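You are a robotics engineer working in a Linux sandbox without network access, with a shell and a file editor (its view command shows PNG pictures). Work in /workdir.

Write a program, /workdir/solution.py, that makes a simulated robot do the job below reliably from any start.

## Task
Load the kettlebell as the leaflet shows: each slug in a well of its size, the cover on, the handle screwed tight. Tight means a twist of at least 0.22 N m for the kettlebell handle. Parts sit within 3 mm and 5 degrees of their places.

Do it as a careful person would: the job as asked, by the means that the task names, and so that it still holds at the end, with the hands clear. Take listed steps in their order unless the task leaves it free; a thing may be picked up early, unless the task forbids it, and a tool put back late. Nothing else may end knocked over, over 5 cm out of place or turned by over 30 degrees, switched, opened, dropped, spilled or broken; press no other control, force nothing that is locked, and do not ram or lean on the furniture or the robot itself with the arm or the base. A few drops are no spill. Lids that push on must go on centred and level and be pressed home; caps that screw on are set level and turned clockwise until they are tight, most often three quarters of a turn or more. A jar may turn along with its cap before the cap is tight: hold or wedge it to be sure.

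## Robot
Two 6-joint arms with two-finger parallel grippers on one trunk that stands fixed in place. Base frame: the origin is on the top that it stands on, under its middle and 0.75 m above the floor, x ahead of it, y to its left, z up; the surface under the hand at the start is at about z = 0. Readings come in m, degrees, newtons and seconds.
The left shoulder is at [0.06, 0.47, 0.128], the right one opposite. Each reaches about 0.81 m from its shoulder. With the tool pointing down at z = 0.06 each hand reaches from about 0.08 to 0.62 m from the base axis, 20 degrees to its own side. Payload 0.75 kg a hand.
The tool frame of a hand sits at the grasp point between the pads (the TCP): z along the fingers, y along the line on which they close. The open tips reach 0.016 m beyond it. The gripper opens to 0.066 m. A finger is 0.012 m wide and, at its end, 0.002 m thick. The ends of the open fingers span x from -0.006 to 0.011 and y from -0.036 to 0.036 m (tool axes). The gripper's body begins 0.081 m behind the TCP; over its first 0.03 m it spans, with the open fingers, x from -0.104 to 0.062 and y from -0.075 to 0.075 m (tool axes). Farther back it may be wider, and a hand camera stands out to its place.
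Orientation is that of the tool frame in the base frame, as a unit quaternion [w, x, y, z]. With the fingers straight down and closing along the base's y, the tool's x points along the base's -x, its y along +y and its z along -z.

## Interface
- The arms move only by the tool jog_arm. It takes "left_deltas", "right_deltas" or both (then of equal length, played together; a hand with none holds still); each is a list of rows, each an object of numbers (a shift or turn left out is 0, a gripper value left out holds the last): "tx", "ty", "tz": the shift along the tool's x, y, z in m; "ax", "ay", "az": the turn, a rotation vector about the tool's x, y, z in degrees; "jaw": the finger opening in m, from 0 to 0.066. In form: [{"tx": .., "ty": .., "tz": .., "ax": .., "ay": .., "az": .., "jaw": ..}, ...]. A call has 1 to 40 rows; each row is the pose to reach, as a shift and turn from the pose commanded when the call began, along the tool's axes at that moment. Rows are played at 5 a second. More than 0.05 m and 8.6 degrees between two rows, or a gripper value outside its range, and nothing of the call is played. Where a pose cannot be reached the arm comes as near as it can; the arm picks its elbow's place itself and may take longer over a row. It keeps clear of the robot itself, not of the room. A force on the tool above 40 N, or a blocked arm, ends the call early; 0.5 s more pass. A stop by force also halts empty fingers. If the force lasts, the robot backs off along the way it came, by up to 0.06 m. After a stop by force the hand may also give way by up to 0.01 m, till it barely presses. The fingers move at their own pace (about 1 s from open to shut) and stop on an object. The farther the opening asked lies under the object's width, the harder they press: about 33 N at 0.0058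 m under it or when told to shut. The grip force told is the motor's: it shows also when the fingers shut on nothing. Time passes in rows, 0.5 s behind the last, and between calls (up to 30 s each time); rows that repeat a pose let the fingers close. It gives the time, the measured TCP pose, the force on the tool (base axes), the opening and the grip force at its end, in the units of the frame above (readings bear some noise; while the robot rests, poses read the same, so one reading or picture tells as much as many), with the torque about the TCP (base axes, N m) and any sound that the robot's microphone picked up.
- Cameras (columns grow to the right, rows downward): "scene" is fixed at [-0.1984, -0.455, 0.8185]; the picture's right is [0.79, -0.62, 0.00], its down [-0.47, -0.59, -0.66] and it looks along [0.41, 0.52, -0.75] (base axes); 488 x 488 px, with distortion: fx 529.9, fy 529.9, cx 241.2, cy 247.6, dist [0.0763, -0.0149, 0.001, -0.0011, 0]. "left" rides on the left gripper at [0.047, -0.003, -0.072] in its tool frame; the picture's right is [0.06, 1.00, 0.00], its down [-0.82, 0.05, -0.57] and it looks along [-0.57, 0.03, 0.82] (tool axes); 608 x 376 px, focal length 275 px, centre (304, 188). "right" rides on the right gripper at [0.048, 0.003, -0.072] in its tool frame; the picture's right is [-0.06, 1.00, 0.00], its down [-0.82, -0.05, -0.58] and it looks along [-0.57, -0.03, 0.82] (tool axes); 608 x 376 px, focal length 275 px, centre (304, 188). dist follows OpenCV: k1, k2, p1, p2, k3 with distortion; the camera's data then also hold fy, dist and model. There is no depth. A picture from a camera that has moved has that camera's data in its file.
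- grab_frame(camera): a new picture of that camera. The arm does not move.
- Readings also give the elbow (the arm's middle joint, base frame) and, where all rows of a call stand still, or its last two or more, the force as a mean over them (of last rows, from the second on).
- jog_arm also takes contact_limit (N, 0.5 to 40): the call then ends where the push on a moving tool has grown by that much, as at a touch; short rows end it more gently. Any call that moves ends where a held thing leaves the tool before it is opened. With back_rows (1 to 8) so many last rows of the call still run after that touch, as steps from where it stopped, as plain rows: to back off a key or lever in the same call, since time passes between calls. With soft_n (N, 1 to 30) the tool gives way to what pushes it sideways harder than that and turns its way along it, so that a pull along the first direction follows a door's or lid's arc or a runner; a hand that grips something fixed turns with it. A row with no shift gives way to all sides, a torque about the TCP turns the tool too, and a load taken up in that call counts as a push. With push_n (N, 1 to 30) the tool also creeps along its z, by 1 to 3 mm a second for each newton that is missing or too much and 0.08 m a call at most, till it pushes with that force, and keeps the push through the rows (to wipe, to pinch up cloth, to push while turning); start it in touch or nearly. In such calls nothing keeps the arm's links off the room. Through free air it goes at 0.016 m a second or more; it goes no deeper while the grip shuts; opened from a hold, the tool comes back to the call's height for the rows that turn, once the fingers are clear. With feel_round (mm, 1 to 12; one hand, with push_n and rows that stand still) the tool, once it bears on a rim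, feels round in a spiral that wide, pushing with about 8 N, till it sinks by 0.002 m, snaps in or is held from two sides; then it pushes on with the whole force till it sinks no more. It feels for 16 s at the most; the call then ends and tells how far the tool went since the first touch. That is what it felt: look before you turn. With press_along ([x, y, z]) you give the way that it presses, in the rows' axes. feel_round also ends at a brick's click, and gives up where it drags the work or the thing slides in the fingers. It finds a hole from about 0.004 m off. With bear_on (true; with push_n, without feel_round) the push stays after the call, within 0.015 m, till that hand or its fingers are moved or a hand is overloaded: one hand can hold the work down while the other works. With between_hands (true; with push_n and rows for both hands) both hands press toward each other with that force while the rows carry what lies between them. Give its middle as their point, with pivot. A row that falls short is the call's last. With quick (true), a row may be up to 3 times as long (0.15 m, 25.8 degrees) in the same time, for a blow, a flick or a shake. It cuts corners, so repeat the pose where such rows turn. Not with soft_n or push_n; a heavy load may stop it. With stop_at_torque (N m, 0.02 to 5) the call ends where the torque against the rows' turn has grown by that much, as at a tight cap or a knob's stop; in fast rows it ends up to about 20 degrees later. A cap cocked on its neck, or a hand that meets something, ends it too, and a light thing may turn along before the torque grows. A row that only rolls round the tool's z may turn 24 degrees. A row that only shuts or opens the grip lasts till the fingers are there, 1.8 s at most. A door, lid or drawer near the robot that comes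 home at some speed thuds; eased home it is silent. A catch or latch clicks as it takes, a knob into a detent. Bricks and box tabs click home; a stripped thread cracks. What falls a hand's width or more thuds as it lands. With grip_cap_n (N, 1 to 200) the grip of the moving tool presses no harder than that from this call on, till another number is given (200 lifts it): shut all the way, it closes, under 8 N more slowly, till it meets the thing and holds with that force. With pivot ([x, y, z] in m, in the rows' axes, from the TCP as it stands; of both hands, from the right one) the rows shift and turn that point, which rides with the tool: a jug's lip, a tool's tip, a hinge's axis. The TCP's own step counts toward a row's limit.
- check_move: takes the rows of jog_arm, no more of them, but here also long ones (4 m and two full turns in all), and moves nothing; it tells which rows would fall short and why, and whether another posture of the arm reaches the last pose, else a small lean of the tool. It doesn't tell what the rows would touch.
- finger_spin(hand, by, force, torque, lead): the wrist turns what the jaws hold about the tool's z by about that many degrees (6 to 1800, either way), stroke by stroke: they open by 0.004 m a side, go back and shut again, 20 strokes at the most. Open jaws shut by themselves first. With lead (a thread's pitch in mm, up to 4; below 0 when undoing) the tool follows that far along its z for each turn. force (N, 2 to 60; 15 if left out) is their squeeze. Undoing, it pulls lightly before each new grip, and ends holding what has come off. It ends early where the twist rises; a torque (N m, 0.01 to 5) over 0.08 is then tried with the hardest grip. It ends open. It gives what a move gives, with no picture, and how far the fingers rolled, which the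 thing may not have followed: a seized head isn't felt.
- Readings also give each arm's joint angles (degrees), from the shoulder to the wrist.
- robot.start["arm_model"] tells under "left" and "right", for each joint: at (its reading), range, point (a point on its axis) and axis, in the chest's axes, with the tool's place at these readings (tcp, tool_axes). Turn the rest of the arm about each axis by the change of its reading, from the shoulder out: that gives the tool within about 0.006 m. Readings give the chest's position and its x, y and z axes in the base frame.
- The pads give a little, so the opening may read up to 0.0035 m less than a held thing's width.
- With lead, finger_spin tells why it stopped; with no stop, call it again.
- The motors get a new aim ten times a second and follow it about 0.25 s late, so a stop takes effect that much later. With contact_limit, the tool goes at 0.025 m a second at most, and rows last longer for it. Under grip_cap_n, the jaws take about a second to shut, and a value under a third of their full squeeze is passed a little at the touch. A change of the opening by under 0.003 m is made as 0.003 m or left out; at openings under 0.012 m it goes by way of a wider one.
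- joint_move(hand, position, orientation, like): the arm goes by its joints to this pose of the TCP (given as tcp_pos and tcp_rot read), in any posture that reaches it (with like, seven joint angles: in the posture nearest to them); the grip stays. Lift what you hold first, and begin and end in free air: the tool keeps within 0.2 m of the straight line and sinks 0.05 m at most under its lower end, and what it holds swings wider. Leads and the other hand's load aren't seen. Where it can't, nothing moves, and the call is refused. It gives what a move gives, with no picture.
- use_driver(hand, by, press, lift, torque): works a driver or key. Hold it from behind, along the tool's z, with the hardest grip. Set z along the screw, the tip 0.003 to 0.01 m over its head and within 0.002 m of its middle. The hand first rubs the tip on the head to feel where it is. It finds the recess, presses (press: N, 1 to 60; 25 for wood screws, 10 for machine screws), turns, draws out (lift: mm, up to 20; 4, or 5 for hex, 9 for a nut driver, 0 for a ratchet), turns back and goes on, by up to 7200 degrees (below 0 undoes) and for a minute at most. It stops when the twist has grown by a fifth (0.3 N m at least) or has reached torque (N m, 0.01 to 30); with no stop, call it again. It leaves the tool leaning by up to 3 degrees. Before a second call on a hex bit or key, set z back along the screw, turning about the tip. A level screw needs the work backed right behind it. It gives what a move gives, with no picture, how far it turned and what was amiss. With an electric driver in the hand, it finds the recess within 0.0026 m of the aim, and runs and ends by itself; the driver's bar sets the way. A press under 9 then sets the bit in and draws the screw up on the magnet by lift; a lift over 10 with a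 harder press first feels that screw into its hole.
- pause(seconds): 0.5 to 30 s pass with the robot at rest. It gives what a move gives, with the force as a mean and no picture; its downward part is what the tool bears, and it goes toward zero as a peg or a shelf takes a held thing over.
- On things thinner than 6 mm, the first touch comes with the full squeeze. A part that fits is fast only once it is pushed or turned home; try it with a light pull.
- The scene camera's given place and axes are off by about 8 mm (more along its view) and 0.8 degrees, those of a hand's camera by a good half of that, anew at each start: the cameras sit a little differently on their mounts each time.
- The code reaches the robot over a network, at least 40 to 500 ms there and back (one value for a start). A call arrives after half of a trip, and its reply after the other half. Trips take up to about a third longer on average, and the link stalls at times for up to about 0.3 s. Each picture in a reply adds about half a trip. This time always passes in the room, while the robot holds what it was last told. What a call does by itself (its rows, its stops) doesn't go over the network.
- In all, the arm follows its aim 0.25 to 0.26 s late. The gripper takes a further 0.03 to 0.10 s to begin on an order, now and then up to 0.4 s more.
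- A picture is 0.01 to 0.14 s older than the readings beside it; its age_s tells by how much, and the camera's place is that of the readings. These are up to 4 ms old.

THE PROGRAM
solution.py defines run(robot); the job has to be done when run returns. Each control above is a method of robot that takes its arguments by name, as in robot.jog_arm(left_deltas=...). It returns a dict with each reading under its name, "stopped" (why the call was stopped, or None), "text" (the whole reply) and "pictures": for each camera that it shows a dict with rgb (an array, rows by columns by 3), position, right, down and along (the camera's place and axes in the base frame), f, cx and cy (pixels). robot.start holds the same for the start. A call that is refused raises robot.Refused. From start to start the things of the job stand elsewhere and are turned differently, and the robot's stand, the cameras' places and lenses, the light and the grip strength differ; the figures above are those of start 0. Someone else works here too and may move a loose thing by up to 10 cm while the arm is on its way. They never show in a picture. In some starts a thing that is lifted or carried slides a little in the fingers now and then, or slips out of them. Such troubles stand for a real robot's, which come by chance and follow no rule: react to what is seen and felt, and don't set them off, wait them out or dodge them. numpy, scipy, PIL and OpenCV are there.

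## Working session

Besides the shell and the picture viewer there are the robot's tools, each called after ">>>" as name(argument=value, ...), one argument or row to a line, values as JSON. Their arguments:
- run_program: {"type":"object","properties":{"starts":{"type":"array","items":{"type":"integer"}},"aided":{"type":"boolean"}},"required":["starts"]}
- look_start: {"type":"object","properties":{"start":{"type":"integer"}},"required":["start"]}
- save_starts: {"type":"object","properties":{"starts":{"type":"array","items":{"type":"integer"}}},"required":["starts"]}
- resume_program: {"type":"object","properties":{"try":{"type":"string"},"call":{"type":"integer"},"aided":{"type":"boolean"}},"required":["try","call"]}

Start 0 reads:
time_s: 0.0
left_tcp_pos: [0.3042, 0.1828, 0.2545]
left_tcp_rot: [-0.003, 0.001, 1.0, 0.005]
left_ft_force: [0.2, 0.5, -0.5]
left_wrist_torque: [0.0, 0.01, -0.01]
left_opening: 0.0659
left_gripper_force: 0.0
left_joint angles: [49.6, 4.1, 0.0, 79.9, 0.0, 96.7, 49.5]
left_elbow: [0.1131, 0.4081, 0.4231]
right_tcp_pos: [0.3467, -0.0749, 0.2527]
right_tcp_rot: [-0.004, 0.0, 1.0, -0.006]
right_ft_force: [0.7, 1.6, 0.9]
right_wrist_torque: [-0.04, 0.02, -0.01]
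right_opening: 0.0659
right_gripper_force: 0.0
right_joint angles: [54.0, 31.9, 0.0, 38.5, 0.0, 110.6, 53.9]
right_elbow: [0.1829, -0.3009, 0.3511]
chest position: [-0.0003, 0.0, 0.1278]
chest axes: [[1.0, -0.0004, 0.0], [0.0004, 1.0, 0.0], [0.0, 0.0, 1.0]]
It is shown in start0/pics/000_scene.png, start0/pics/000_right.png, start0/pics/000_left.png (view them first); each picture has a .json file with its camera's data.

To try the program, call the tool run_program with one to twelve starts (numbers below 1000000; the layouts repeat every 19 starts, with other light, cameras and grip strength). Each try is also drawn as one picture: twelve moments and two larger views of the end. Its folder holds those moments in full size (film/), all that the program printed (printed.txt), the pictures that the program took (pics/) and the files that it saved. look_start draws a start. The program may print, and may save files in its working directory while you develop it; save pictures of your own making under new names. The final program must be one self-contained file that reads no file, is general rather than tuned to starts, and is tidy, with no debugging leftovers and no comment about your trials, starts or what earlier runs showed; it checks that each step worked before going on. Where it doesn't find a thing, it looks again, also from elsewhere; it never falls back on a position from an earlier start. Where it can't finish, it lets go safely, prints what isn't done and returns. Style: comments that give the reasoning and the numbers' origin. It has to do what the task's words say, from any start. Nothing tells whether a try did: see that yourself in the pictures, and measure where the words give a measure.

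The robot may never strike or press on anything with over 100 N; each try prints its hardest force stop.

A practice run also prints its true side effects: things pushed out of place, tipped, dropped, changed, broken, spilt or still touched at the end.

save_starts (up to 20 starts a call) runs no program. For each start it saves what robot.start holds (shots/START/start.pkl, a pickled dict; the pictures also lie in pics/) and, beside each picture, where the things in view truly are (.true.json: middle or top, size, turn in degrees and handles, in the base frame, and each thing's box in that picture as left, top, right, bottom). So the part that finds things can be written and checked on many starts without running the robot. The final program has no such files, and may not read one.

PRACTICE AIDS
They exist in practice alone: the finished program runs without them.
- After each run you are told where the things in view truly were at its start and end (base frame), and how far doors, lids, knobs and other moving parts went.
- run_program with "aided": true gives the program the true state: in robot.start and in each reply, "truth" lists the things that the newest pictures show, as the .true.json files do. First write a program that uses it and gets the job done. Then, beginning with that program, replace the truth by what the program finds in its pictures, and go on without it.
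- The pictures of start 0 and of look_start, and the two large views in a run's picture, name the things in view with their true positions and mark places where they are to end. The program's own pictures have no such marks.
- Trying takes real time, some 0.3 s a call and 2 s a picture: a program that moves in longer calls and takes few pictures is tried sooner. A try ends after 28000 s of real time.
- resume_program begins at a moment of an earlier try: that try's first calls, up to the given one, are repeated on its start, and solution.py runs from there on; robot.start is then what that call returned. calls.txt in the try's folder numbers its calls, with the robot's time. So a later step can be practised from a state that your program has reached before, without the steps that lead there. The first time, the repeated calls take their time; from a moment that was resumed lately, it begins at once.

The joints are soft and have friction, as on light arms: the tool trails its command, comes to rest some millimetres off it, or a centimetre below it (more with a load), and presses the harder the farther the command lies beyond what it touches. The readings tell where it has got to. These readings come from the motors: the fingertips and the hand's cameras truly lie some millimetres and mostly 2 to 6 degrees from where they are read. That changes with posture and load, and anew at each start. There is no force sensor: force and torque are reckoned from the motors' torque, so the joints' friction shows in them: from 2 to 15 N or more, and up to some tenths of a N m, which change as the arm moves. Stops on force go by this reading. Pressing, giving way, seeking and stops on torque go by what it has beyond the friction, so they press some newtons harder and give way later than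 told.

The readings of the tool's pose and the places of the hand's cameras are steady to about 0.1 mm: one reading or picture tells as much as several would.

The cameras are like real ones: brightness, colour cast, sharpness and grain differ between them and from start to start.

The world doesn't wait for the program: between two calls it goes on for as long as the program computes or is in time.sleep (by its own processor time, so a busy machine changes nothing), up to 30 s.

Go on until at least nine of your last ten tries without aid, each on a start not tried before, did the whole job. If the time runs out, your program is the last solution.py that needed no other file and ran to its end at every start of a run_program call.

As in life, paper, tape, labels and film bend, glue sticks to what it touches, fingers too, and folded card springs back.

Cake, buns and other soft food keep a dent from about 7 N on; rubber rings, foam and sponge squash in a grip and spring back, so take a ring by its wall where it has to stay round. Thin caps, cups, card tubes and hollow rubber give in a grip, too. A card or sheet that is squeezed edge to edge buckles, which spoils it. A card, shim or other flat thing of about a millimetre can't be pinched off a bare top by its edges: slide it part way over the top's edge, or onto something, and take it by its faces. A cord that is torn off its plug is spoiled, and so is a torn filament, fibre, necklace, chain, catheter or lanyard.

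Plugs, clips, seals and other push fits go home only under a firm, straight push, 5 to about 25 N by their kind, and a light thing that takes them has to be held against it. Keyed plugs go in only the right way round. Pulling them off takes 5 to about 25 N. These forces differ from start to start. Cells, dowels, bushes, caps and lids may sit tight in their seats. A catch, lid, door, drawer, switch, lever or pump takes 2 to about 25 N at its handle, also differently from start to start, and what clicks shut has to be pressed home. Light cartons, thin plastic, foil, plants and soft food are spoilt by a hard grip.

```bash
cd /workdir; ls -laR . | head -50; cat start0/pics/*.json; nproc; free -g; python3 -c "import cv2, scipy, numpy; print(cv2.__version__, scipy.__version__, numpy.__version__)"; python3 --version
```

```text
.:
total 16
drwxr-xr-x  4 agent agent 4096 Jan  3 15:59 .
drwxr-xr-x 22 root  root  4096 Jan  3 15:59 ..
drwxr-xr-x  2 agent agent 4096 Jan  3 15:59 pics
drwxr-xr-x  3 agent agent 4096 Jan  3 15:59 start0

./pics:
total 8
drwxr-xr-x 2 agent agent 4096 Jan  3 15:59 .
drwxr-xr-x 4 agent agent 4096 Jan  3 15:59 ..

./start0:
total 12
drwxr-xr-x 3 agent agent 4096 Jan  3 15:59 .
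drwxr-xr-x 4 agent agent 4096 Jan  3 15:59 ..
drwxr-xr-x 2 agent agent 4096 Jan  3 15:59 pics

./start0/pics:
total 1016
drwxr-xr-x 2 agent agent   4096 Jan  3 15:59 .
drwxr-xr-x 3 agent agent   4096 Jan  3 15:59 ..
-rw-r--r-- 1 agent agent    197 Jan  1  1970 000_left.json
-rw-r--r-- 1 agent agent 326659 Jan  1  1970 000_left.png
-rw-r--r-- 1 agent agent    198 Jan  1  1970 000_right.json
-rw-r--r-- 1 agent agent 302580 Jan  1  1970 000_right.png
-rw-r--r-- 1 agent agent    276 Jan  1  1970 000_scene.json
-rw-r--r-- 1 agent agent 386718 Jan  1  1970 000_scene.png
{"position": [0.2572, 0.1796, 0.3258], "right": [-0.0586, 0.9983, 0.0105], "down": [0.8207, 0.0422, 0.5699], "along": [0.5685, 0.042, -0.8217], "f": 274.8, "cx": 304.0, "cy": 188.0, "age_s": 0.029}{"position": [0.2991, -0.0693, 0.325], "right": [0.0585, 0.9982, -0.0124], "down": [0.8211, -0.041, 0.5694], "along": [0.5678, -0.0435, -0.822], "f": 274.8, "cx": 304.0, "cy": 188.0, "age_s": 0.024}{"position": [-0.1984, -0.455, 0.8185], "right": [0.7851, -0.6194, 0.0], "down": [-0.4658, -0.5905, -0.659], "along": [0.4082, 0.5174, -0.7521], "f": 529.9, "cx": 241.2, "cy": 247.6, "fy": 529.9, "dist": [0.0763, -0.0149, 0.001, -0.0011, 0], "model": "radial", "age_s": 0.029}2
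               total        used        free      shared  buff/cache   available
Mem:               3           0           3           0           0           3
Swap:              0           0           0
4.12.0 1.16.1 2.3.5
Python 3.13.15
```

View /workdir/start0/pics/000_scene.png

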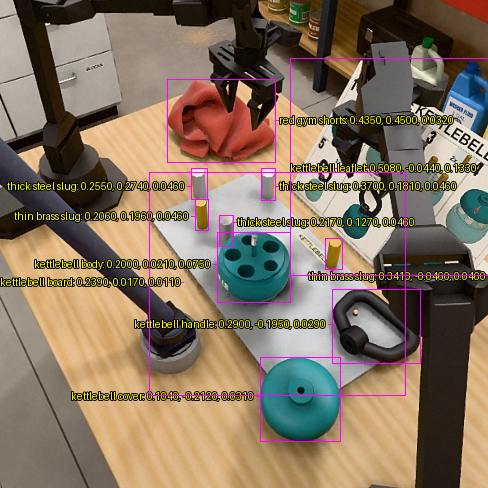

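View /workdir/start0/pics/000_right.png

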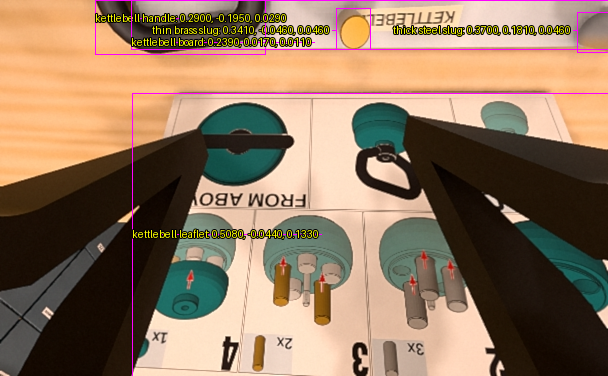

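View /workdir/start0/pics/000_left.png

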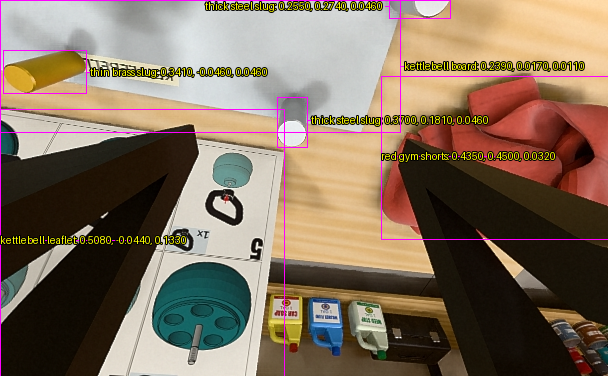

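>>> save_starts(
  starts=[0,1,2,3,4,5,6,7,8,9,10,11,12,13,14,15,16,17,18],
)

```text
shots/0: start.pkl, pics/000_scene.true.json, pics/000_right.true.json, pics/000_left.true.json
shots/1: start.pkl, pics/000_scene.true.json, pics/000_right.true.json, pics/000_left.true.json
shots/2: start.pkl, pics/000_scene.true.json, pics/000_right.true.json, pics/000_left.true.json
shots/3: start.pkl, pics/000_scene.true.json, pics/000_right.true.json, pics/000_left.true.json
shots/4: start.pkl, pics/000_scene.true.json, pics/000_right.true.json, pics/000_left.true.json
shots/5: start.pkl, pics/000_scene.true.json, pics/000_right.true.json, pics/000_left.true.json
shots/6: start.pkl, pics/000_scene.true.json, pics/000_right.true.json, pics/000_left.true.json
shots/7: start.pkl, pics/000_scene.true.json, pics/000_right.true.json, pics/000_left.true.json
shots/8: start.pkl, pics/000_scene.true.json, pics/000_right.true.json, pics/000_left.true.json
shots/9: start.pkl, pics/000_scene.true.json, pics/000_right.true.json, pics/000_left.true.json
shots/10: start.pkl, pics/000_scene.true.json, pics/000_right.true.json, pics/000_left.true.json
shots/11: start.pkl, pics/000_scene.true.json, pics/000_right.true.json, pics/000_left.true.json
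shots/12: start.pkl, pics/000_scene.true.json, pics/000_right.true.json, pics/000_left.true.json
shots/13: start.pkl, pics/000_scene.true.json, pics/000_right.true.json, pics/000_left.true.json
shots/14: start.pkl, pics/000_scene.true.json, pics/000_right.true.json, pics/000_left.true.json
shots/15: start.pkl, pics/000_scene.true.json, pics/000_right.true.json, pics/000_left.true.json
shots/16: start.pkl, pics/000_scene.true.json, pics/000_right.true.json, pics/000_left.true.json
shots/17: start.pkl, pics/000_scene.true.json, pics/000_right.true.json, pics/000_left.true.json
shots/18: start.pkl, pics/000_scene.true.json, pics/000_right.true.json, pics/000_left.true.json
```

```bash
cd /workdir; ls -la shots/0 shots/0/pics; cat shots/0/pics/000_scene.true.json; echo; python3 -c "
import pickle, pprint
d=pickle.load(open('shots/0/start.pkl','rb'))
for k,v in d.items():
    if k=='pictures':
        for c,p in v.items():
            print(c,{a:(b if a!='rgb' else b.shape) for a,b in p.items()})
    else:
        print(k, ':', v)
"
```

```text
shots/0:
total 2056
drwxr-xr-x  3 agent agent    4096 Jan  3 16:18 .
drwxr-xr-x 21 agent agent    4096 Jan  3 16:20 ..
drwxr-xr-x  2 agent agent    4096 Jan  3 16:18 pics
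-rw-r--r--  1 agent agent 2090872 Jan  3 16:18 start.pkl

shots/0/pics:
total 1044
drwxr-xr-x 2 agent agent   4096 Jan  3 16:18 .
drwxr-xr-x 3 agent agent   4096 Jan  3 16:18 ..
-rw-r--r-- 1 agent agent    197 Jan  1  1970 000_left.json
-rw-r--r-- 1 agent agent 332906 Jan  1  1970 000_left.png
-rw-r--r-- 1 agent agent   1998 Jan  1  1970 000_left.true.json
-rw-r--r-- 1 agent agent    198 Jan  1  1970 000_right.json
-rw-r--r-- 1 agent agent 308878 Jan  1  1970 000_right.png
-rw-r--r-- 1 agent agent   1972 Jan  1  1970 000_right.true.json
-rw-r--r-- 1 agent agent    276 Jan  1  1970 000_scene.json
-rw-r--r-- 1 agent agent 387075 Jan  1  1970 000_scene.png
-rw-r--r-- 1 agent agent   2157 Jan  1  1970 000_scene.true.json
{"time_s": 0.0, "things": [{"name": "kettlebell body", "centre": [0.2, 0.021, 0.075], "size": [0.136, 0.136, 0.126], "yaw": -95.0, "tilt": 0, "foot_top_z": [0.012, 0.138], "box": [217, 232, 290, 302]}, {"name": "thick steel slug", "centre": [0.255, 0.274, 0.046], "size": [0.028, 0.028, 0.068], "yaw": 68.0, "tilt": 0, "foot_top_z": [0.012, 0.08], "box": [191, 168, 207, 199]}, {"name": "thin brass slug", "centre": [0.206, 0.196, 0.046], "size": [0.023, 0.023, 0.068], "yaw": 122.0, "tilt": 0, "foot_top_z": [0.012, 0.08], "box": [195, 199, 208, 230]}, {"name": "thick steel slug", "centre": [0.217, 0.127, 0.046], "size": [0.028, 0.028, 0.068], "yaw": -6.0, "tilt": 0, "foot_top_z": [0.012, 0.08], "box": [219, 215, 233, 246]}, {"name": "thick steel slug", "centre": [0.37, 0.181, 0.046], "size": [0.028, 0.028, 0.068], "yaw": 105.0, "tilt": 0, "foot_top_z": [0.012, 0.08], "box": [261, 168, 275, 200]}, {"name": "thin brass slug", "centre": [0.341, -0.046, 0.046], "size": [0.023, 0.023, 0.068], "yaw": -112.0, "tilt": 0, "foot_top_z": [0.012, 0.08], "box": [325, 238, 342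, 269]}, {"name": "kettlebell cover", "centre": [0.104, -0.212, 0.031], "size": [0.128, 0.128, 0.046], "yaw": 42.0, "tilt": 8, "foot_top_z": [-0.001, 0.064], "box": [260, 357, 340, 441]}, {"name": "kettlebell handle", "centre": [0.29, -0.195, 0.029], "size": [0.161, 0.04, 0.124], "yaw": 91.0, "tilt": 96, "foot_top_z": [0.002, 0.055], "box": [332, 289, 420, 363]}, {"name": "kettlebell leaflet", "centre": [0.508, -0.044, 0.133], "size": [0.42, 0.193, 0.265], "yaw": -95.0, "tilt": 0, "foot_top_z": [0.0, 0.265], "box": [290, 58, 491, 275]}, {"name": "kettlebell board", "centre": [0.239, 0.017, 0.011], "size": [0.52, 0.26, 0.022], "yaw": -95.0, "tilt": 0, "foot_top_z": [0.0, 0.022], "box": [149, 172, 405, 395]}, {"name": "red gym shorts", "centre": [0.435, 0.45, 0.032], "corners": [[0.331, 0.517, 0.036], [0.39, 0.323, 0.002], [0.554, 0.393, 0.008], [0.477, 0.571, 0.005]], "top_z": 0.113, "own_corners": [[0.392, 0.461, 0.001], [0.394, 0.337, 0.002], [0.5, 0.328, 0.006], [0.533, 0.455, 0.002]], "lies_open": 0.18, "neck": [0.458, 0.374, 0.001], "box": [167, 79, 275, 162]}]}
stopped : None
text : time_s: 0.0
left_tcp_pos: [0.3042, 0.1828, 0.2545]
left_tcp_rot: [-0.003, 0.001, 1.0, 0.005]
left_ft_force: [0.2, 0.5, -0.5]
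left_wrist_torque: [0.0, 0.01, -0.01]
left_opening: 0.0659
left_gripper_force: 0.0
left_joint angles: [49.6, 4.1, 0.0, 79.9, 0.0, 96.7, 49.5]
left_elbow: [0.1131, 0.4081, 0.4231]
right_tcp_pos: [0.3467, -0.0749, 0.2527]
right_tcp_rot: [-0.004, 0.0, 1.0, -0.006]
right_ft_force: [0.7, 1.6, 0.9]
right_wrist_torque: [-0.04, 0.02, -0.01]
right_opening: 0.0659
right_gripper_force: 0.0
right_joint angles: [54.0, 31.9, 0.0, 38.5, 0.0, 110.6, 53.9]
right_elbow: [0.1829, -0.3009, 0.3511]
chest position: [-0.0003, 0.0, 0.1278]
chest axes: [[1.0, -0.0004, 0.0], [0.0004, 1.0, 0.0], [0.0, 0.0, 1.0]]
time_s : 0.0
left_tcp_pos : [0.3042, 0.1828, 0.2545]
left_tcp_rot : [-0.003, 0.001, 1.0, 0.005]
left_ft_force : [0.2, 0.5, -0.5]
left_wrist_torque : [0.0, 0.01, -0.01]
left_opening : 0.0659
left_gripper_force : 0.0
left_joint angles : [49.6, 4.1, 0.0, 79.9, 0.0, 96.7, 49.5]
left_elbow : [0.1131, 0.4081, 0.4231]
right_tcp_pos : [0.3467, -0.0749, 0.2527]
right_tcp_rot : [-0.004, 0.0, 1.0, -0.006]
right_ft_force : [0.7, 1.6, 0.9]
right_wrist_torque : [-0.04, 0.02, -0.01]
right_opening : 0.0659
right_gripper_force : 0.0
right_joint angles : [54.0, 31.9, 0.0, 38.5, 0.0, 110.6, 53.9]
right_elbow : [0.1829, -0.3009, 0.3511]
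chest position : [-0.0003, 0.0, 0.1278]
chest axes : [[1.0, -0.0004, 0.0], [0.0004, 1.0, 0.0], [0.0, 0.0, 1.0]]
scene {'position': array([-0.1984, -0.455 ,  0.8185]), 'right': array([ 0.7851, -0.6194,  0.    ]), 'down': array([-0.4658, -0.5905, -0.659 ]), 'along': array([ 0.4082,  0.5174, -0.7521]), 'f': 529.9, 'cx': 241.2, 'cy': 247.6, 'fy': 529.9, 'dist': array([ 0.0763, -0.0149,  0.001 , -0.0011,  0.    ]), 'model': 'radial', 'age_s': 0.029, 'rgb': (488, 488, 3)}
right {'position': array([ 0.2991, -0.0693,  0.325 ]), 'right': array([ 0.0585,  0.9982, -0.0124]), 'down': array([ 0.8211, -0.041 ,  0.5694]), 'along': array([ 0.5678, -0.0435, -0.822 ]), 'f': 274.8, 'cx': 304.0, 'cy': 188.0, 'age_s': 0.024, 'rgb': (376, 608, 3)}
left {'position': array([0.2572, 0.1796, 0.3258]), 'right': array([-0.0586,  0.9983,  0.0105]), 'down': array([0.8207, 0.0422, 0.5699]), 'along': array([ 0.5685,  0.042 , -0.8217]), 'f': 274.8, 'cx': 304.0, 'cy': 188.0, 'age_s': 0.029, 'rgb': (376, 608, 3)}
arm_model : {'left': {'at': [49.63, 4.13, 0.0, 79.88, 0.0, 96.73, 49.52], 'range': [[-175.0, 175.0], [-104.0, 70.0], [0.0, 0.0], [2.0, 178.0], [-175.0, 175.0], [-105.0, 126.0], [-175.0, 175.0]], 'point': [[0.06, 0.47, -0.048], [0.06, 0.47, 0.0], [0.06, 0.47, 0.0], [0.1125, 0.4083, 0.295], [0.2413, 0.2568, 0.3159], [0.3057, 0.181, 0.3263], [0.3048, 0.182, 0.2216]], 'axis': [[0.0, 0.0, -1.0], [0.7619, 0.6477, 0.0], [0.0, 0.0, 0.0], [0.7619, 0.6477, 0.0], [-0.6442, 0.7577, -0.1045], [0.7619, 0.6477, 0.0], [0.0083, -0.0097, 0.9999]], 'slides': [False, False, False, False, False, False, False], 'tcp': [0.3041, 0.1829, 0.1266], 'tool_axes': [[-1.0, 0.0011, 0.0075], [0.0012, 1.0, 0.0097], [-0.0075, 0.0097, -0.9999]]}, 'right': {'at': [54.04, 31.86, 0.0, 38.47, -0.01, 110.56, 53.93], 'range': [[-175.0, 175.0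], [-104.0, 70.0], [0.0, 0.0], [2.0, 178.0], [-175.0, 175.0], [-105.0, 126.0], [-175.0, 175.0]], 'point': [[0.06, -0.47, -0.048], [0.06, -0.47, 0.0], [0.06, -0.47, 0.0], [0.1827, -0.3009, 0.2234], [0.2932, -0.1484, 0.2907], [0.3485, -0.0722, 0.3244], [0.3476, -0.0735, 0.2197]], 'axis': [[0.0, 0.0, 1.0], [-0.8095, 0.5872, 0.0], [0.0, 0.0, 0.0], [-0.8095, 0.5872, 0.0], [0.5529, 0.7622, 0.3366], [-0.8094, 0.5872, -0.0002], [-0.0089, -0.0126, -0.9999]], 'slides': [False, False, False, False, False, False, False], 'tcp': [0.3468, -0.0747, 0.1247], 'tool_axes': [[-1.0, -0.0011, 0.0082], [-0.0012, 0.9999, -0.0126], [-0.0081, -0.0126, -0.9999]]}}
```

```bash
cd /workdir; cat > tools_sheet.py <<'E'
import cv2, numpy as np, sys
def sheet(files, out, cols, scale=1.0):
    ims=[cv2.imread(f) for f in files]
    ims=[cv2.resize(i,None,fx=scale,fy=scale,interpolation=cv2.INTER_CUBIC if scale>1 else cv2.INTER_AREA) for i in ims]
    h=max(i.shape[0] for i in ims); w=max(i.shape[1] for i in ims)
    rows=(len(ims)+cols-1)//cols
    S=np.zeros((rows*h,cols*w,3),np.uint8)
    for k,i in enumerate(ims):
        S[k//cols*h:k//cols*h+i.shape[0],k%cols*w:k%cols*w+i.shape[1]]=i
        cv2.putText(S,'/'.join(files[k].split('/')[-3:])[-34:],(k%cols*w+3,k//cols*h+14),0,0.45,(0,255,255),1)
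    cv2.imwrite(out,S)
if __name__=='__main__':
    sheet(sys.argv[4:],sys.argv[1],int(sys.argv[2]),float(sys.argv[3]))
E
mkdir -p v
python3 tools_sheet.py v/a.png 3 1 shots/{0,1,2,3,4,5,6,7,8}/pics/000_scene.png
python3 tools_sheet.py v/b.png 4 1 shots/{9,10,11,12,13,14,15,16,17,18}/pics/000_scene.png
python3 - <<'E'
import json,pickle
for s in range(19):
    d=pickle.load(open(f'shots/{s}/start.pkl','rb'))
    print('---',s, d['left_tcp_pos'],d['right_tcp_pos'],d['chest position'], d['pictures']['scene']['position'], d['pictures']['scene']['f'], d['pictures']['scene']['rgb'].shape, d['pictures']['left']['f'])
    for t in json.load(open(f'shots/{s}/pics/000_scene.true.json'))['things']:
        print('  ',t['name'],t.get('centre'),t.get('size'),t.get('yaw'),t.get('tilt'),t.get('foot_top_z'))
E
```

```text
--- 0 [0.3042, 0.1828, 0.2545] [0.3467, -0.0749, 0.2527] [-0.0003, 0.0, 0.1278] [-0.1984 -0.455   0.8185] 529.9 (488, 488, 3) 274.8
   kettlebell body [0.2, 0.021, 0.075] [0.136, 0.136, 0.126] -95.0 0 [0.012, 0.138]
   thick steel slug [0.255, 0.274, 0.046] [0.028, 0.028, 0.068] 68.0 0 [0.012, 0.08]
   thin brass slug [0.206, 0.196, 0.046] [0.023, 0.023, 0.068] 122.0 0 [0.012, 0.08]
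   thick steel slug [0.217, 0.127, 0.046] [0.028, 0.028, 0.068] -6.0 0 [0.012, 0.08]
   thick steel slug [0.37, 0.181, 0.046] [0.028, 0.028, 0.068] 105.0 0 [0.012, 0.08]
   thin brass slug [0.341, -0.046, 0.046] [0.023, 0.023, 0.068] -112.0 0 [0.012, 0.08]
   kettlebell cover [0.104, -0.212, 0.031] [0.128, 0.128, 0.046] 42.0 8 [-0.001, 0.064]
   kettlebell handle [0.29, -0.195, 0.029] [0.161, 0.04, 0.124] 91.0 96 [0.002, 0.055]
   kettlebell leaflet [0.508, -0.044, 0.133] [0.42, 0.193, 0.265] -95.0 0 [0.0, 0.265]
   kettlebell board [0.239, 0.017, 0.011] [0.52, 0.26, 0.022] -95.0 0 [0.0, 0.022]
   red gym shorts [0.435, 0.45, 0.032] None None None None
--- 1 [0.3272, 0.1366, 0.2541] [0.3347, -0.1158, 0.2545] [-0.0001, 0.0001, 0.1281] [-0.4564 -0.6853  0.9079] 652.0 (488, 488, 3) 274.8
   kettlebell body [0.223, 0.0, 0.075] [0.136, 0.136, 0.126] -96.0 0 [0.012, 0.138]
   thick steel slug [0.326, 0.295, 0.014] [0.028, 0.028, 0.068] 177.0 90 [-0.006, 0.033]
   thin brass slug [0.252, 0.273, 0.034] [0.023, 0.023, 0.068] -109.0 0 [0.0, 0.068]
   thick steel slug [0.258, 0.185, 0.046] [0.028, 0.028, 0.068] -118.0 0 [0.012, 0.08]
   thick steel slug [0.374, 0.049, 0.046] [0.028, 0.028, 0.068] -66.0 0 [0.012, 0.08]
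   thin brass slug [0.324, 0.033, 0.046] [0.023, 0.023, 0.068] -53.0 0 [0.012, 0.08]
   kettlebell cover [0.183, -0.249, 0.035] [0.128, 0.128, 0.046] 121.0 0 [0.012, 0.058]
   kettlebell handle [0.341, -0.183, 0.029] [0.161, 0.04, 0.124] -117.0 96 [0.002, 0.055]
   kettlebell leaflet [0.521, -0.031, 0.133] [0.42, 0.193, 0.265] -96.0 0 [0.0, 0.265]
   kettlebell board [0.263, -0.004, 0.011] [0.52, 0.26, 0.022] -96.0 0 [0.0, 0.022]
   red gym shorts [0.467, 0.441, 0.032] None None None None
--- 2 [0.3414, 0.2424, 0.2548] [0.285, -0.055, 0.2872] [-0.0, -0.0, 0.1279] [-0.0087 -0.0211  1.3252] 652.0 (488, 488, 3) 274.8
   kettlebell body [0.333, 0.02, 0.075] [0.136, 0.136, 0.126] -91.0 0 [0.012, 0.138]
   thick steel slug [0.267, 0.24, 0.046] [0.028, 0.028, 0.068] -90.0 0 [0.012, 0.08]
   thin brass slug [0.278, 0.197, 0.046] [0.023, 0.023, 0.068] -39.0 0 [0.012, 0.08]
   thick steel slug [0.422, 0.206, 0.046] [0.028, 0.028, 0.068] 130.0 0 [0.012, 0.08]
   thick steel slug [0.411, 0.143, 0.046] [0.028, 0.028, 0.068] 177.0 0 [0.012, 0.08]
   thin brass slug [0.491, 0.183, 0.046] [0.023, 0.023, 0.068] -74.0 0 [0.012, 0.08]
   kettlebell cover [0.261, -0.196, 0.033] [0.128, 0.128, 0.046] -178.0 10 [-0.004, 0.071]
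   kettlebell handle [0.441, -0.146, 0.074] [0.161, 0.04, 0.124] -91.0 0 [0.012, 0.136]
   kettlebell board [0.373, 0.02, 0.011] [0.52, 0.26, 0.022] -91.0 0 [0.0, 0.022]
   red gym shorts [0.536, 0.478, 0.032] None None None None
   kettlebell leaflet [0.624, 0.016, 0.133] [0.42, 0.193, 0.265] -91.0 0 [0.0, 0.265]
--- 3 [0.3154, 0.1624, 0.2802] [0.337, -0.1087, 0.255] [-0.0001, 0.0002, 0.1279] [-0.0147 -0.3272  1.0096] 505.1 (488, 488, 3) 274.8
   kettlebell body [0.322, -0.01, 0.075] [0.136, 0.136, 0.126] -94.0 0 [0.012, 0.138]
   thick steel slug [0.362, 0.221, 0.046] [0.028, 0.028, 0.068] 131.0 0 [0.012, 0.08]
   thin brass slug [0.227, 0.118, 0.046] [0.023, 0.023, 0.068] 94.0 0 [0.012, 0.08]
   thick steel slug [0.347, 0.152, 0.046] [0.028, 0.028, 0.068] -16.0 0 [0.012, 0.08]
   thick steel slug [0.439, 0.175, 0.046] [0.028, 0.028, 0.068] 61.0 0 [0.012, 0.08]
   thin brass slug [0.429, 0.097, 0.046] [0.023, 0.023, 0.068] 109.0 0 [0.012, 0.08]
   kettlebell cover [0.149, -0.162, 0.034] [0.128, 0.128, 0.046] -2.0 10 [0.0, 0.068]
   kettlebell handle [0.35, -0.266, 0.03] [0.161, 0.04, 0.124] 103.0 94 [0.0, 0.061]
   kettlebell board [0.297, -0.029, 0.011] [0.52, 0.26, 0.022] -94.0 0 [0.0, 0.022]
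   kettlebell leaflet [0.569, -0.041, 0.133] [0.42, 0.193, 0.265] -94.0 0 [0.0, 0.265]
   red gym shorts [0.483, 0.424, 0.032] None None None None
--- 4 [0.2666, 0.1163, 0.2882] [0.3186, -0.1545, 0.256] [0.0, -0.0002, 0.1281] [-0.4998  0.637   1.0176] 652.0 (488, 488, 3) 274.8
   kettlebell body [0.259, 0.044, 0.075] [0.136, 0.136, 0.126] -169.0 0 [0.012, 0.138]
   thick steel slug [0.052, 0.264, 0.014] [0.028, 0.028, 0.068] -87.0 90 [-0.006, 0.033]
   thin brass slug [0.125, 0.077, 0.046] [0.023, 0.023, 0.068] -95.0 0 [0.012, 0.08]
   thick steel slug [0.224, 0.228, 0.046] [0.028, 0.028, 0.068] -88.0 0 [0.012, 0.08]
   thick steel slug [0.245, -0.084, 0.046] [0.028, 0.028, 0.068] 175.0 0 [0.012, 0.08]
   thin brass slug [0.396, -0.158, 0.011] [0.023, 0.023, 0.068] -108.0 90 [-0.005, 0.027]
   kettlebell cover [0.123, -0.149, 0.035] [0.128, 0.128, 0.046] 82.0 0 [0.012, 0.058]
   kettlebell handle [0.3, -0.135, 0.074] [0.161, 0.04, 0.124] -88.0 0 [0.012, 0.136]
   kettlebell leaflet [0.508, -0.013, 0.133] [0.42, 0.193, 0.265] -81.0 0 [0.0, 0.265]
   kettlebell board [0.225, 0.028, 0.011] [0.52, 0.26, 0.022] -88.0 0 [0.0, 0.022]
   red gym shorts [0.342, 0.48, 0.032] None None None None
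--- 5 [0.3206, 0.1523, 0.254] [0.3127, -0.167, 0.2552] [-0.0, 0.0, 0.1279] [-0.1338 -0.4948  0.7059] 468.7 (488, 488, 3) 274.8
   kettlebell body [0.295, -0.007, 0.075] [0.136, 0.136, 0.126] -97.0 0 [0.012, 0.138]
   thick steel slug [0.227, 0.277, 0.034] [0.028, 0.028, 0.068] 70.0 0 [0.0, 0.068]
   thin brass slug [0.278, 0.252, 0.046] [0.023, 0.023, 0.068] 112.0 0 [0.012, 0.08]
   thick steel slug [0.45, 0.038, 0.046] [0.028, 0.028, 0.068] -30.0 0 [0.012, 0.08]
   thick steel slug [0.493, -0.071, 0.014] [0.028, 0.028, 0.068] -97.0 90 [-0.004, 0.031]
   thin brass slug [0.372, 0.08, 0.046] [0.023, 0.023, 0.068] -102.0 0 [0.012, 0.08]
   kettlebell cover [0.217, -0.199, 0.035] [0.128, 0.128, 0.046] 136.0 0 [0.012, 0.058]
   kettlebell handle [0.384, -0.184, 0.074] [0.161, 0.04, 0.124] -97.0 0 [0.012, 0.136]
   kettlebell board [0.335, -0.012, 0.011] [0.52, 0.26, 0.022] -97.0 0 [0.0, 0.022]
   kettlebell leaflet [0.628, -0.032, 0.133] [0.42, 0.193, 0.265] -94.0 0 [0.0, 0.265]
   red gym shorts [0.547, 0.429, 0.032] None None None None
--- 6 [0.3285, 0.133, 0.2537] [0.332, -0.123, 0.2538] [0.0, 0.0, 0.1281] [-0.3667 -0.5254  0.7252] 529.2 (488, 488, 3) 274.8
   kettlebell body [0.185, -0.034, 0.075] [0.136, 0.136, 0.126] -91.0 0 [0.012, 0.138]
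   thick steel slug [0.231, 0.209, 0.046] [0.028, 0.028, 0.068] -132.0 0 [0.012, 0.08]
   thin brass slug [0.157, 0.246, 0.034] [0.023, 0.023, 0.068] 133.0 0 [0.0, 0.068]
   thick steel slug [0.216, 0.146, 0.046] [0.028, 0.028, 0.068] -23.0 0 [0.012, 0.08]
   thick steel slug [0.298, 0.033, 0.046] [0.028, 0.028, 0.068] 178.0 0 [0.012, 0.08]
   thin brass slug [0.323, 0.099, 0.046] [0.023, 0.023, 0.068] -156.0 0 [0.012, 0.08]
   kettlebell cover [0.12, -0.241, 0.035] [0.128, 0.128, 0.046] -58.0 0 [0.012, 0.058]
   kettlebell handle [0.325, -0.246, 0.029] [0.161, 0.04, 0.124] -110.0 82 [-0.001, 0.058]
   kettlebell leaflet [0.484, -0.041, 0.133] [0.42, 0.193, 0.265] -91.0 0 [0.0, 0.265]
   kettlebell board [0.225, -0.035, 0.011] [0.52, 0.26, 0.022] -91.0 0 [0.0, 0.022]
   red gym shorts [0.394, 0.425, 0.032] None None None None
--- 7 [0.3268, 0.1371, 0.2555] [0.3129, -0.1666, 0.2555] [-0.0001, 0.0001, 0.1281] [-0.3593  0.5441  0.6279] 493.3 (488, 488, 3) 274.8
   kettlebell body [0.324, -0.036, 0.075] [0.136, 0.136, 0.126] 78.0 0 [0.012, 0.138]
   thick steel slug [0.308, 0.259, 0.014] [0.028, 0.028, 0.068] -174.0 90 [-0.004, 0.031]
   thin brass slug [0.105, 0.191, 0.011] [0.023, 0.023, 0.068] 94.0 90 [-0.003, 0.025]
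   thick steel slug [0.411, 0.139, 0.046] [0.028, 0.028, 0.068] -178.0 0 [0.012, 0.08]
   thick steel slug [0.401, 0.084, 0.046] [0.028, 0.028, 0.068] -116.0 0 [0.012, 0.08]
   thin brass slug [0.238, 0.122, 0.046] [0.023, 0.023, 0.068] -107.0 0 [0.012, 0.08]
   kettlebell cover [0.14, -0.23, 0.034] [0.128, 0.128, 0.046] -19.0 10 [-0.003, 0.071]
   kettlebell handle [0.334, -0.248, 0.029] [0.161, 0.04, 0.124] 19.0 96 [0.002, 0.055]
   kettlebell board [0.28, -0.045, 0.011] [0.52, 0.26, 0.022] -91.0 0 [0.0, 0.022]
   kettlebell leaflet [0.534, -0.04, 0.133] [0.42, 0.193, 0.265] -90.0 0 [0.0, 0.265]
   red gym shorts [0.429, 0.422, 0.032] None None None None
--- 8 [0.3457, 0.0787, 0.2532] [0.301, -0.1877, 0.2545] [0.0001, -0.0002, 0.1282] [-0.3199 -0.6139  0.6623] 526.0 (488, 488, 3) 274.8
   kettlebell body [0.211, -0.063, 0.075] [0.136, 0.136, 0.126] -95.0 0 [0.012, 0.138]
   thick steel slug [0.204, 0.188, 0.046] [0.028, 0.028, 0.068] 109.0 0 [0.012, 0.08]
   thin brass slug [0.105, 0.181, 0.011] [0.023, 0.023, 0.068] -96.0 90 [-0.003, 0.025]
   thick steel slug [0.393, 0.112, 0.046] [0.028, 0.028, 0.068] -23.0 0 [0.012, 0.08]
   thick steel slug [0.35, -0.034, 0.046] [0.028, 0.028, 0.068] -8.0 0 [0.012, 0.08]
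   thin brass slug [0.351, -0.091, 0.046] [0.023, 0.023, 0.068] -81.0 0 [0.012, 0.08]
   kettlebell cover [0.145, -0.221, 0.035] [0.128, 0.128, 0.046] -178.0 0 [0.012, 0.058]
   kettlebell handle [0.325, -0.256, 0.028] [0.161, 0.04, 0.124] 101.0 96 [-0.001, 0.058]
   kettlebell board [0.25, -0.066, 0.011] [0.52, 0.26, 0.022] -95.0 0 [0.0, 0.022]
   kettlebell leaflet [0.513, -0.085, 0.133] [0.42, 0.193, 0.265] -95.0 0 [0.0, 0.265]
   red gym shorts [0.451, 0.38, 0.032] None None None None
--- 9 [0.2964, 0.1945, 0.2892] [0.3506, -0.0538, 0.2543] [-0.0001, -0.0001, 0.128] [-0.2684  0.4165  0.7541] 455.6 (488, 488, 3) 274.8
   kettlebell body [0.242, 0.016, 0.075] [0.136, 0.136, 0.126] 93.0 0 [0.012, 0.138]
   thick steel slug [0.086, 0.135, 0.046] [0.028, 0.028, 0.068] -114.0 0 [0.012, 0.08]
   thin brass slug [0.142, 0.199, 0.046] [0.023, 0.023, 0.068] -103.0 0 [0.012, 0.08]
   thick steel slug [0.304, 0.198, 0.046] [0.028, 0.028, 0.068] -41.0 0 [0.012, 0.08]
   thick steel slug [0.251, 0.21, 0.046] [0.028, 0.028, 0.068] -24.0 0 [0.012, 0.08]
   thin brass slug [0.216, 0.136, 0.046] [0.023, 0.023, 0.068] -75.0 0 [0.012, 0.08]
   kettlebell cover [0.117, -0.235, 0.033] [0.128, 0.128, 0.046] 32.0 10 [0.0, 0.067]
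   kettlebell handle [0.297, -0.171, 0.074] [0.161, 0.04, 0.124] -85.0 0 [0.012, 0.136]
   kettlebell leaflet [0.477, 0.034, 0.133] [0.42, 0.193, 0.265] -85.0 0 [0.0, 0.265]
   kettlebell board [0.213, -0.013, 0.011] [0.52, 0.26, 0.022] -85.0 0 [0.0, 0.022]
   red gym shorts [0.335, 0.462, 0.032] None None None None
--- 10 [0.2677, 0.1127, 0.2867] [0.3241, -0.1431, 0.2542] [0.0, -0.0002, 0.1281] [-0.2962 -0.4637  0.7976] 526.6 (488, 488, 3) 274.8
   kettlebell body [0.186, 0.0, 0.075] [0.136, 0.136, 0.126] -95.0 0 [0.012, 0.138]
   thick steel slug [0.335, 0.29, 0.014] [0.028, 0.028, 0.068] 178.0 90 [-0.005, 0.033]
   thin brass slug [0.096, 0.179, 0.034] [0.023, 0.023, 0.068] -76.0 0 [0.0, 0.068]
   thick steel slug [0.354, 0.192, 0.046] [0.028, 0.028, 0.068] -162.0 0 [0.012, 0.08]
   thick steel slug [0.332, -0.034, 0.046] [0.028, 0.028, 0.068] 154.0 0 [0.012, 0.08]
   thin brass slug [0.236, 0.152, 0.046] [0.023, 0.023, 0.068] 6.0 0 [0.012, 0.08]
   kettlebell cover [0.064, -0.148, 0.033] [0.128, 0.128, 0.046] 179.0 9 [-0.001, 0.066]
   kettlebell handle [0.306, -0.179, 0.029] [0.161, 0.04, 0.124] -118.0 96 [0.002, 0.055]
   kettlebell leaflet [0.484, -0.028, 0.133] [0.42, 0.193, 0.265] -95.0 0 [0.0, 0.265]
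   kettlebell board [0.226, -0.004, 0.011] [0.52, 0.26, 0.022] -95.0 0 [0.0, 0.022]
   red gym shorts [0.431, 0.421, 0.032] None None None None
--- 11 [0.3159, 0.1602, 0.255] [0.3352, -0.1141, 0.2535] [-0.0001, 0.0, 0.128] [-0.2632 -0.5746  0.6226] 523.5 (488, 488, 3) 274.8
   kettlebell body [0.292, 0.001, 0.075] [0.136, 0.136, 0.126] -91.0 0 [0.012, 0.138]
   thick steel slug [0.265, -0.116, 0.046] [0.028, 0.028, 0.068] 176.0 0 [0.012, 0.08]
   thin brass slug [0.158, 0.207, 0.011] [0.023, 0.023, 0.068] -93.0 90 [-0.003, 0.025]
   thick steel slug [0.409, -0.088, 0.046] [0.028, 0.028, 0.068] -9.0 0 [0.012, 0.08]
   thick steel slug [0.313, 0.111, 0.046] [0.028, 0.028, 0.068] 15.0 0 [0.012, 0.08]
   thin brass slug [0.391, -0.016, 0.046] [0.023, 0.023, 0.068] -19.0 0 [0.012, 0.08]
   kettlebell cover [0.231, -0.234, 0.033] [0.128, 0.128, 0.046] -70.0 9 [-0.004, 0.069]
   kettlebell handle [0.451, 0.06, 0.031] [0.161, 0.04, 0.124] 91.0 93 [0.003, 0.058]
   kettlebell board [0.332, 0.0, 0.011] [0.52, 0.26, 0.022] -91.0 0 [0.0, 0.022]
   kettlebell leaflet [0.592, -0.004, 0.133] [0.42, 0.193, 0.265] -91.0 0 [0.0, 0.265]
   red gym shorts [0.481, 0.478, 0.032] None None None None
--- 12 [0.2874, 0.0398, 0.2548] [0.3542, -0.2702, 0.2561] [-0.0001, 0.0001, 0.1281] [-0.5274  0.5915  0.7774] 652.0 (488, 488, 3) 274.8
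   kettlebell body [0.318, -0.119, 0.075] [0.136, 0.136, 0.126] 48.0 0 [0.012, 0.138]
   thick steel slug [0.088, 0.084, 0.014] [0.028, 0.028, 0.068] 95.0 90 [-0.004, 0.031]
   thin brass slug [0.152, 0.032, 0.046] [0.023, 0.023, 0.068] -35.0 0 [0.012, 0.08]
   thick steel slug [0.255, 0.088, 0.046] [0.028, 0.028, 0.068] -7.0 0 [0.012, 0.08]
   thick steel slug [0.331, 0.077, 0.046] [0.028, 0.028, 0.068] -77.0 0 [0.012, 0.08]
   thin brass slug [0.388, 0.038, 0.046] [0.023, 0.023, 0.068] -41.0 0 [0.012, 0.08]
   kettlebell cover [0.243, -0.356, 0.035] [0.128, 0.128, 0.046] 77.0 0 [0.012, 0.058]
   kettlebell handle [0.382, -0.337, 0.025] [0.161, 0.04, 0.124] 93.0 102 [-0.014, 0.064]
   kettlebell leaflet [0.55, -0.125, 0.133] [0.42, 0.193, 0.265] -89.0 0 [0.0, 0.265]
   kettlebell board [0.278, -0.121, 0.011] [0.52, 0.26, 0.022] -90.0 0 [0.0, 0.022]
   red gym shorts [0.434, 0.359, 0.032] None None None None
--- 13 [0.343, 0.2393, 0.2553] [0.3455, -0.078, 0.2532] [0.0001, 0.0002, 0.128] [-0.1454 -0.4625  0.8044] 496.2 (488, 488, 3) 274.8
   kettlebell body [0.21, 0.009, 0.075] [0.136, 0.136, 0.126] -96.0 0 [0.012, 0.138]
   thick steel slug [0.066, -0.077, 0.014] [0.028, 0.028, 0.068] 84.0 90 [-0.004, 0.031]
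   thin brass slug [0.17, 0.311, 0.011] [0.023, 0.023, 0.068] -12.0 90 [-0.005, 0.027]
   thick steel slug [0.383, 0.219, 0.046] [0.028, 0.028, 0.068] 84.0 0 [0.012, 0.08]
   thick steel slug [0.314, 0.118, 0.046] [0.028, 0.028, 0.068] -172.0 0 [0.012, 0.08]
   thin brass slug [0.337, 0.026, 0.046] [0.023, 0.023, 0.068] 22.0 0 [0.012, 0.08]
   kettlebell cover [0.134, -0.233, 0.032] [0.128, 0.128, 0.046] -36.0 9 [0.0, 0.065]
   kettlebell handle [0.304, -0.166, 0.074] [0.161, 0.04, 0.124] -96.0 0 [0.012, 0.136]
   kettlebell leaflet [0.505, -0.023, 0.133] [0.42, 0.193, 0.265] -96.0 0 [0.0, 0.265]
   kettlebell board [0.25, 0.005, 0.011] [0.52, 0.26, 0.022] -96.0 0 [0.0, 0.022]
   red gym shorts [0.453, 0.45, 0.032] None None None None
--- 14 [0.3468, 0.074, 0.2535] [0.3945, -0.2982, 0.2546] [0.0001, -0.0001, 0.1278] [-0.3287 -0.5479  0.7135] 458.8 (488, 488, 3) 274.8
   kettlebell body [0.188, -0.019, 0.075] [0.136, 0.136, 0.126] -95.0 0 [0.012, 0.138]
   thick steel slug [0.113, 0.14, 0.046] [0.028, 0.028, 0.068] -37.0 0 [0.012, 0.08]
   thin brass slug [0.107, 0.241, 0.034] [0.023, 0.023, 0.068] 134.0 0 [0.0, 0.068]
   thick steel slug [0.361, 0.104, 0.046] [0.028, 0.028, 0.068] -44.0 0 [0.012, 0.08]
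   thick steel slug [0.337, -0.194, 0.046] [0.028, 0.028, 0.068] 46.0 0 [0.012, 0.08]
   thin brass slug [0.408, 0.156, 0.03] [0.023, 0.023, 0.068] -162.0 48 [-0.003, 0.063]
   kettlebell cover [0.207, -0.257, 0.035] [0.128, 0.128, 0.046] -175.0 0 [0.012, 0.058]
   kettlebell handle [0.329, -0.079, 0.024] [0.161, 0.04, 0.124] -107.0 90 [0.004, 0.044]
   kettlebell leaflet [0.493, -0.045, 0.133] [0.42, 0.193, 0.265] -96.0 0 [0.0, 0.265]
   kettlebell board [0.228, -0.022, 0.011] [0.52, 0.26, 0.022] -95.0 0 [0.0, 0.022]
   red gym shorts [0.424, 0.427, 0.032] None None None None
--- 15 [0.319, 0.1554, 0.2543] [0.2721, -0.103, 0.2851] [-0.0, -0.0, 0.128] [-0.1512  0.4604  0.7866] 615.7 (488, 488, 3) 274.8
   kettlebell body [0.191, -0.013, 0.075] [0.136, 0.136, 0.126] -93.0 0 [0.012, 0.138]
   thick steel slug [0.131, 0.15, 0.046] [0.028, 0.028, 0.068] -18.0 0 [0.012, 0.08]
   thin brass slug [0.272, 0.285, 0.011] [0.023, 0.023, 0.068] -2.0 90 [-0.003, 0.025]
   thick steel slug [0.29, 0.19, 0.046] [0.028, 0.028, 0.068] -21.0 0 [0.012, 0.08]
   thick steel slug [0.267, 0.138, 0.046] [0.028, 0.028, 0.068] -147.0 0 [0.012, 0.08]
   thin brass slug [0.395, 0.065, 0.031] [0.023, 0.023, 0.068] 121.0 46 [-0.004, 0.066]
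   kettlebell cover [0.177, -0.244, 0.035] [0.128, 0.128, 0.046] 168.0 0 [0.012, 0.058]
   kettlebell handle [0.292, -0.183, 0.074] [0.161, 0.04, 0.124] -93.0 0 [0.012, 0.136]
   kettlebell board [0.231, -0.015, 0.011] [0.52, 0.26, 0.022] -93.0 0 [0.0, 0.022]
   kettlebell leaflet [0.494, -0.029, 0.133] [0.42, 0.193, 0.265] -94.0 0 [0.0, 0.265]
   red gym shorts [0.411, 0.44, 0.032] None None None None
--- 16 [0.287, 0.0485, 0.2901] [0.3394, -0.2438, 0.2565] [-0.0001, 0.0, 0.128] [-0.4222 -0.6767  0.9691] 652.0 (488, 488, 3) 274.8
   kettlebell body [0.297, 0.056, 0.075] [0.136, 0.136, 0.126] -22.0 0 [0.012, 0.138]
   thick steel slug [0.176, 0.221, 0.046] [0.028, 0.028, 0.068] -87.0 0 [0.012, 0.08]
   thin brass slug [0.14, -0.041, 0.046] [0.023, 0.023, 0.068] -28.0 0 [0.012, 0.08]
   thick steel slug [0.313, 0.242, 0.046] [0.028, 0.028, 0.068] -26.0 0 [0.012, 0.08]
   thick steel slug [0.249, -0.084, 0.046] [0.028, 0.028, 0.068] 93.0 0 [0.012, 0.08]
   thin brass slug [0.375, 0.238, 0.046] [0.023, 0.023, 0.068] 28.0 0 [0.012, 0.08]
   kettlebell cover [0.176, -0.185, 0.035] [0.128, 0.128, 0.046] -179.0 0 [0.012, 0.058]
   kettlebell handle [0.294, -0.121, 0.074] [0.161, 0.04, 0.124] -96.0 0 [0.012, 0.136]
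   kettlebell board [0.243, 0.05, 0.011] [0.52, 0.26, 0.022] -96.0 0 [0.0, 0.022]
   kettlebell leaflet [0.514, 0.039, 0.133] [0.42, 0.193, 0.265] -99.0 0 [0.0, 0.265]
--- 17 [0.3178, 0.1568, 0.2552] [0.3222, -0.1481, 0.2548] [0.0001, -0.0002, 0.1281] [0.1885 0.748  0.5244] 652.0 (488, 488, 3) 274.8
   kettlebell body [0.246, -0.015, 0.075] [0.136, 0.136, 0.126] -94.0 0 [0.012, 0.138]
   thick steel slug [0.17, 0.18, 0.046] [0.028, 0.028, 0.068] -120.0 0 [0.012, 0.08]
   thin brass slug [0.256, 0.235, 0.046] [0.023, 0.023, 0.068] -81.0 0 [0.012, 0.08]
   thick steel slug [0.324, 0.156, 0.046] [0.028, 0.028, 0.068] -139.0 0 [0.012, 0.08]
   thick steel slug [0.374, -0.035, 0.046] [0.028, 0.028, 0.068] -152.0 0 [0.012, 0.08]
   thin brass slug [0.407, -0.089, 0.046] [0.023, 0.023, 0.068] -172.0 0 [0.012, 0.08]
   kettlebell cover [0.151, -0.182, 0.035] [0.128, 0.128, 0.046] 35.0 0 [0.012, 0.058]
   kettlebell handle [0.345, -0.187, 0.074] [0.161, 0.04, 0.124] -94.0 0 [0.012, 0.136]
   kettlebell board [0.286, -0.018, 0.011] [0.52, 0.26, 0.022] -94.0 0 [0.0, 0.022]
   kettlebell leaflet [0.557, -0.003, 0.133] [0.42, 0.193, 0.265] -98.0 0 [0.0, 0.265]
   red gym shorts [0.5, 0.458, 0.032] None None None None
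--- 18 [0.3454, 0.0808, 0.2533] [0.3809, -0.2745, 0.2548] [0.0001, -0.0001, 0.1279] [-0.1224  0.3852  0.7949] 537.1 (488, 488, 3) 274.8
   kettlebell body [0.211, -0.051, 0.075] [0.136, 0.136, 0.126] -83.0 0 [0.012, 0.138]
   thick steel slug [0.163, 0.045, 0.046] [0.028, 0.028, 0.068] 171.0 0 [0.012, 0.08]
   thin brass slug [0.11, 0.085, 0.046] [0.023, 0.023, 0.068] 35.0 0 [0.012, 0.08]
   thick steel slug [0.306, 0.007, 0.046] [0.028, 0.028, 0.068] 158.0 0 [0.012, 0.08]
   thick steel slug [0.22, 0.063, 0.046] [0.028, 0.028, 0.068] 131.0 0 [0.012, 0.08]
   thin brass slug [0.205, 0.105, 0.046] [0.023, 0.023, 0.068] -77.0 0 [0.012, 0.08]
   kettlebell cover [0.175, -0.233, 0.035] [0.128, 0.128, 0.046] -117.0 0 [0.012, 0.058]
   kettlebell handle [0.359, -0.182, 0.028] [0.161, 0.04, 0.124] 113.0 96 [-0.001, 0.058]
   kettlebell leaflet [0.508, -0.015, 0.133] [0.42, 0.193, 0.265] -83.0 0 [0.0, 0.265]
   kettlebell board [0.25, -0.046, 0.011] [0.52, 0.26, 0.022] -83.0 0 [0.0, 0.022]
   red gym shorts [0.352, 0.433, 0.032] None None None None
```

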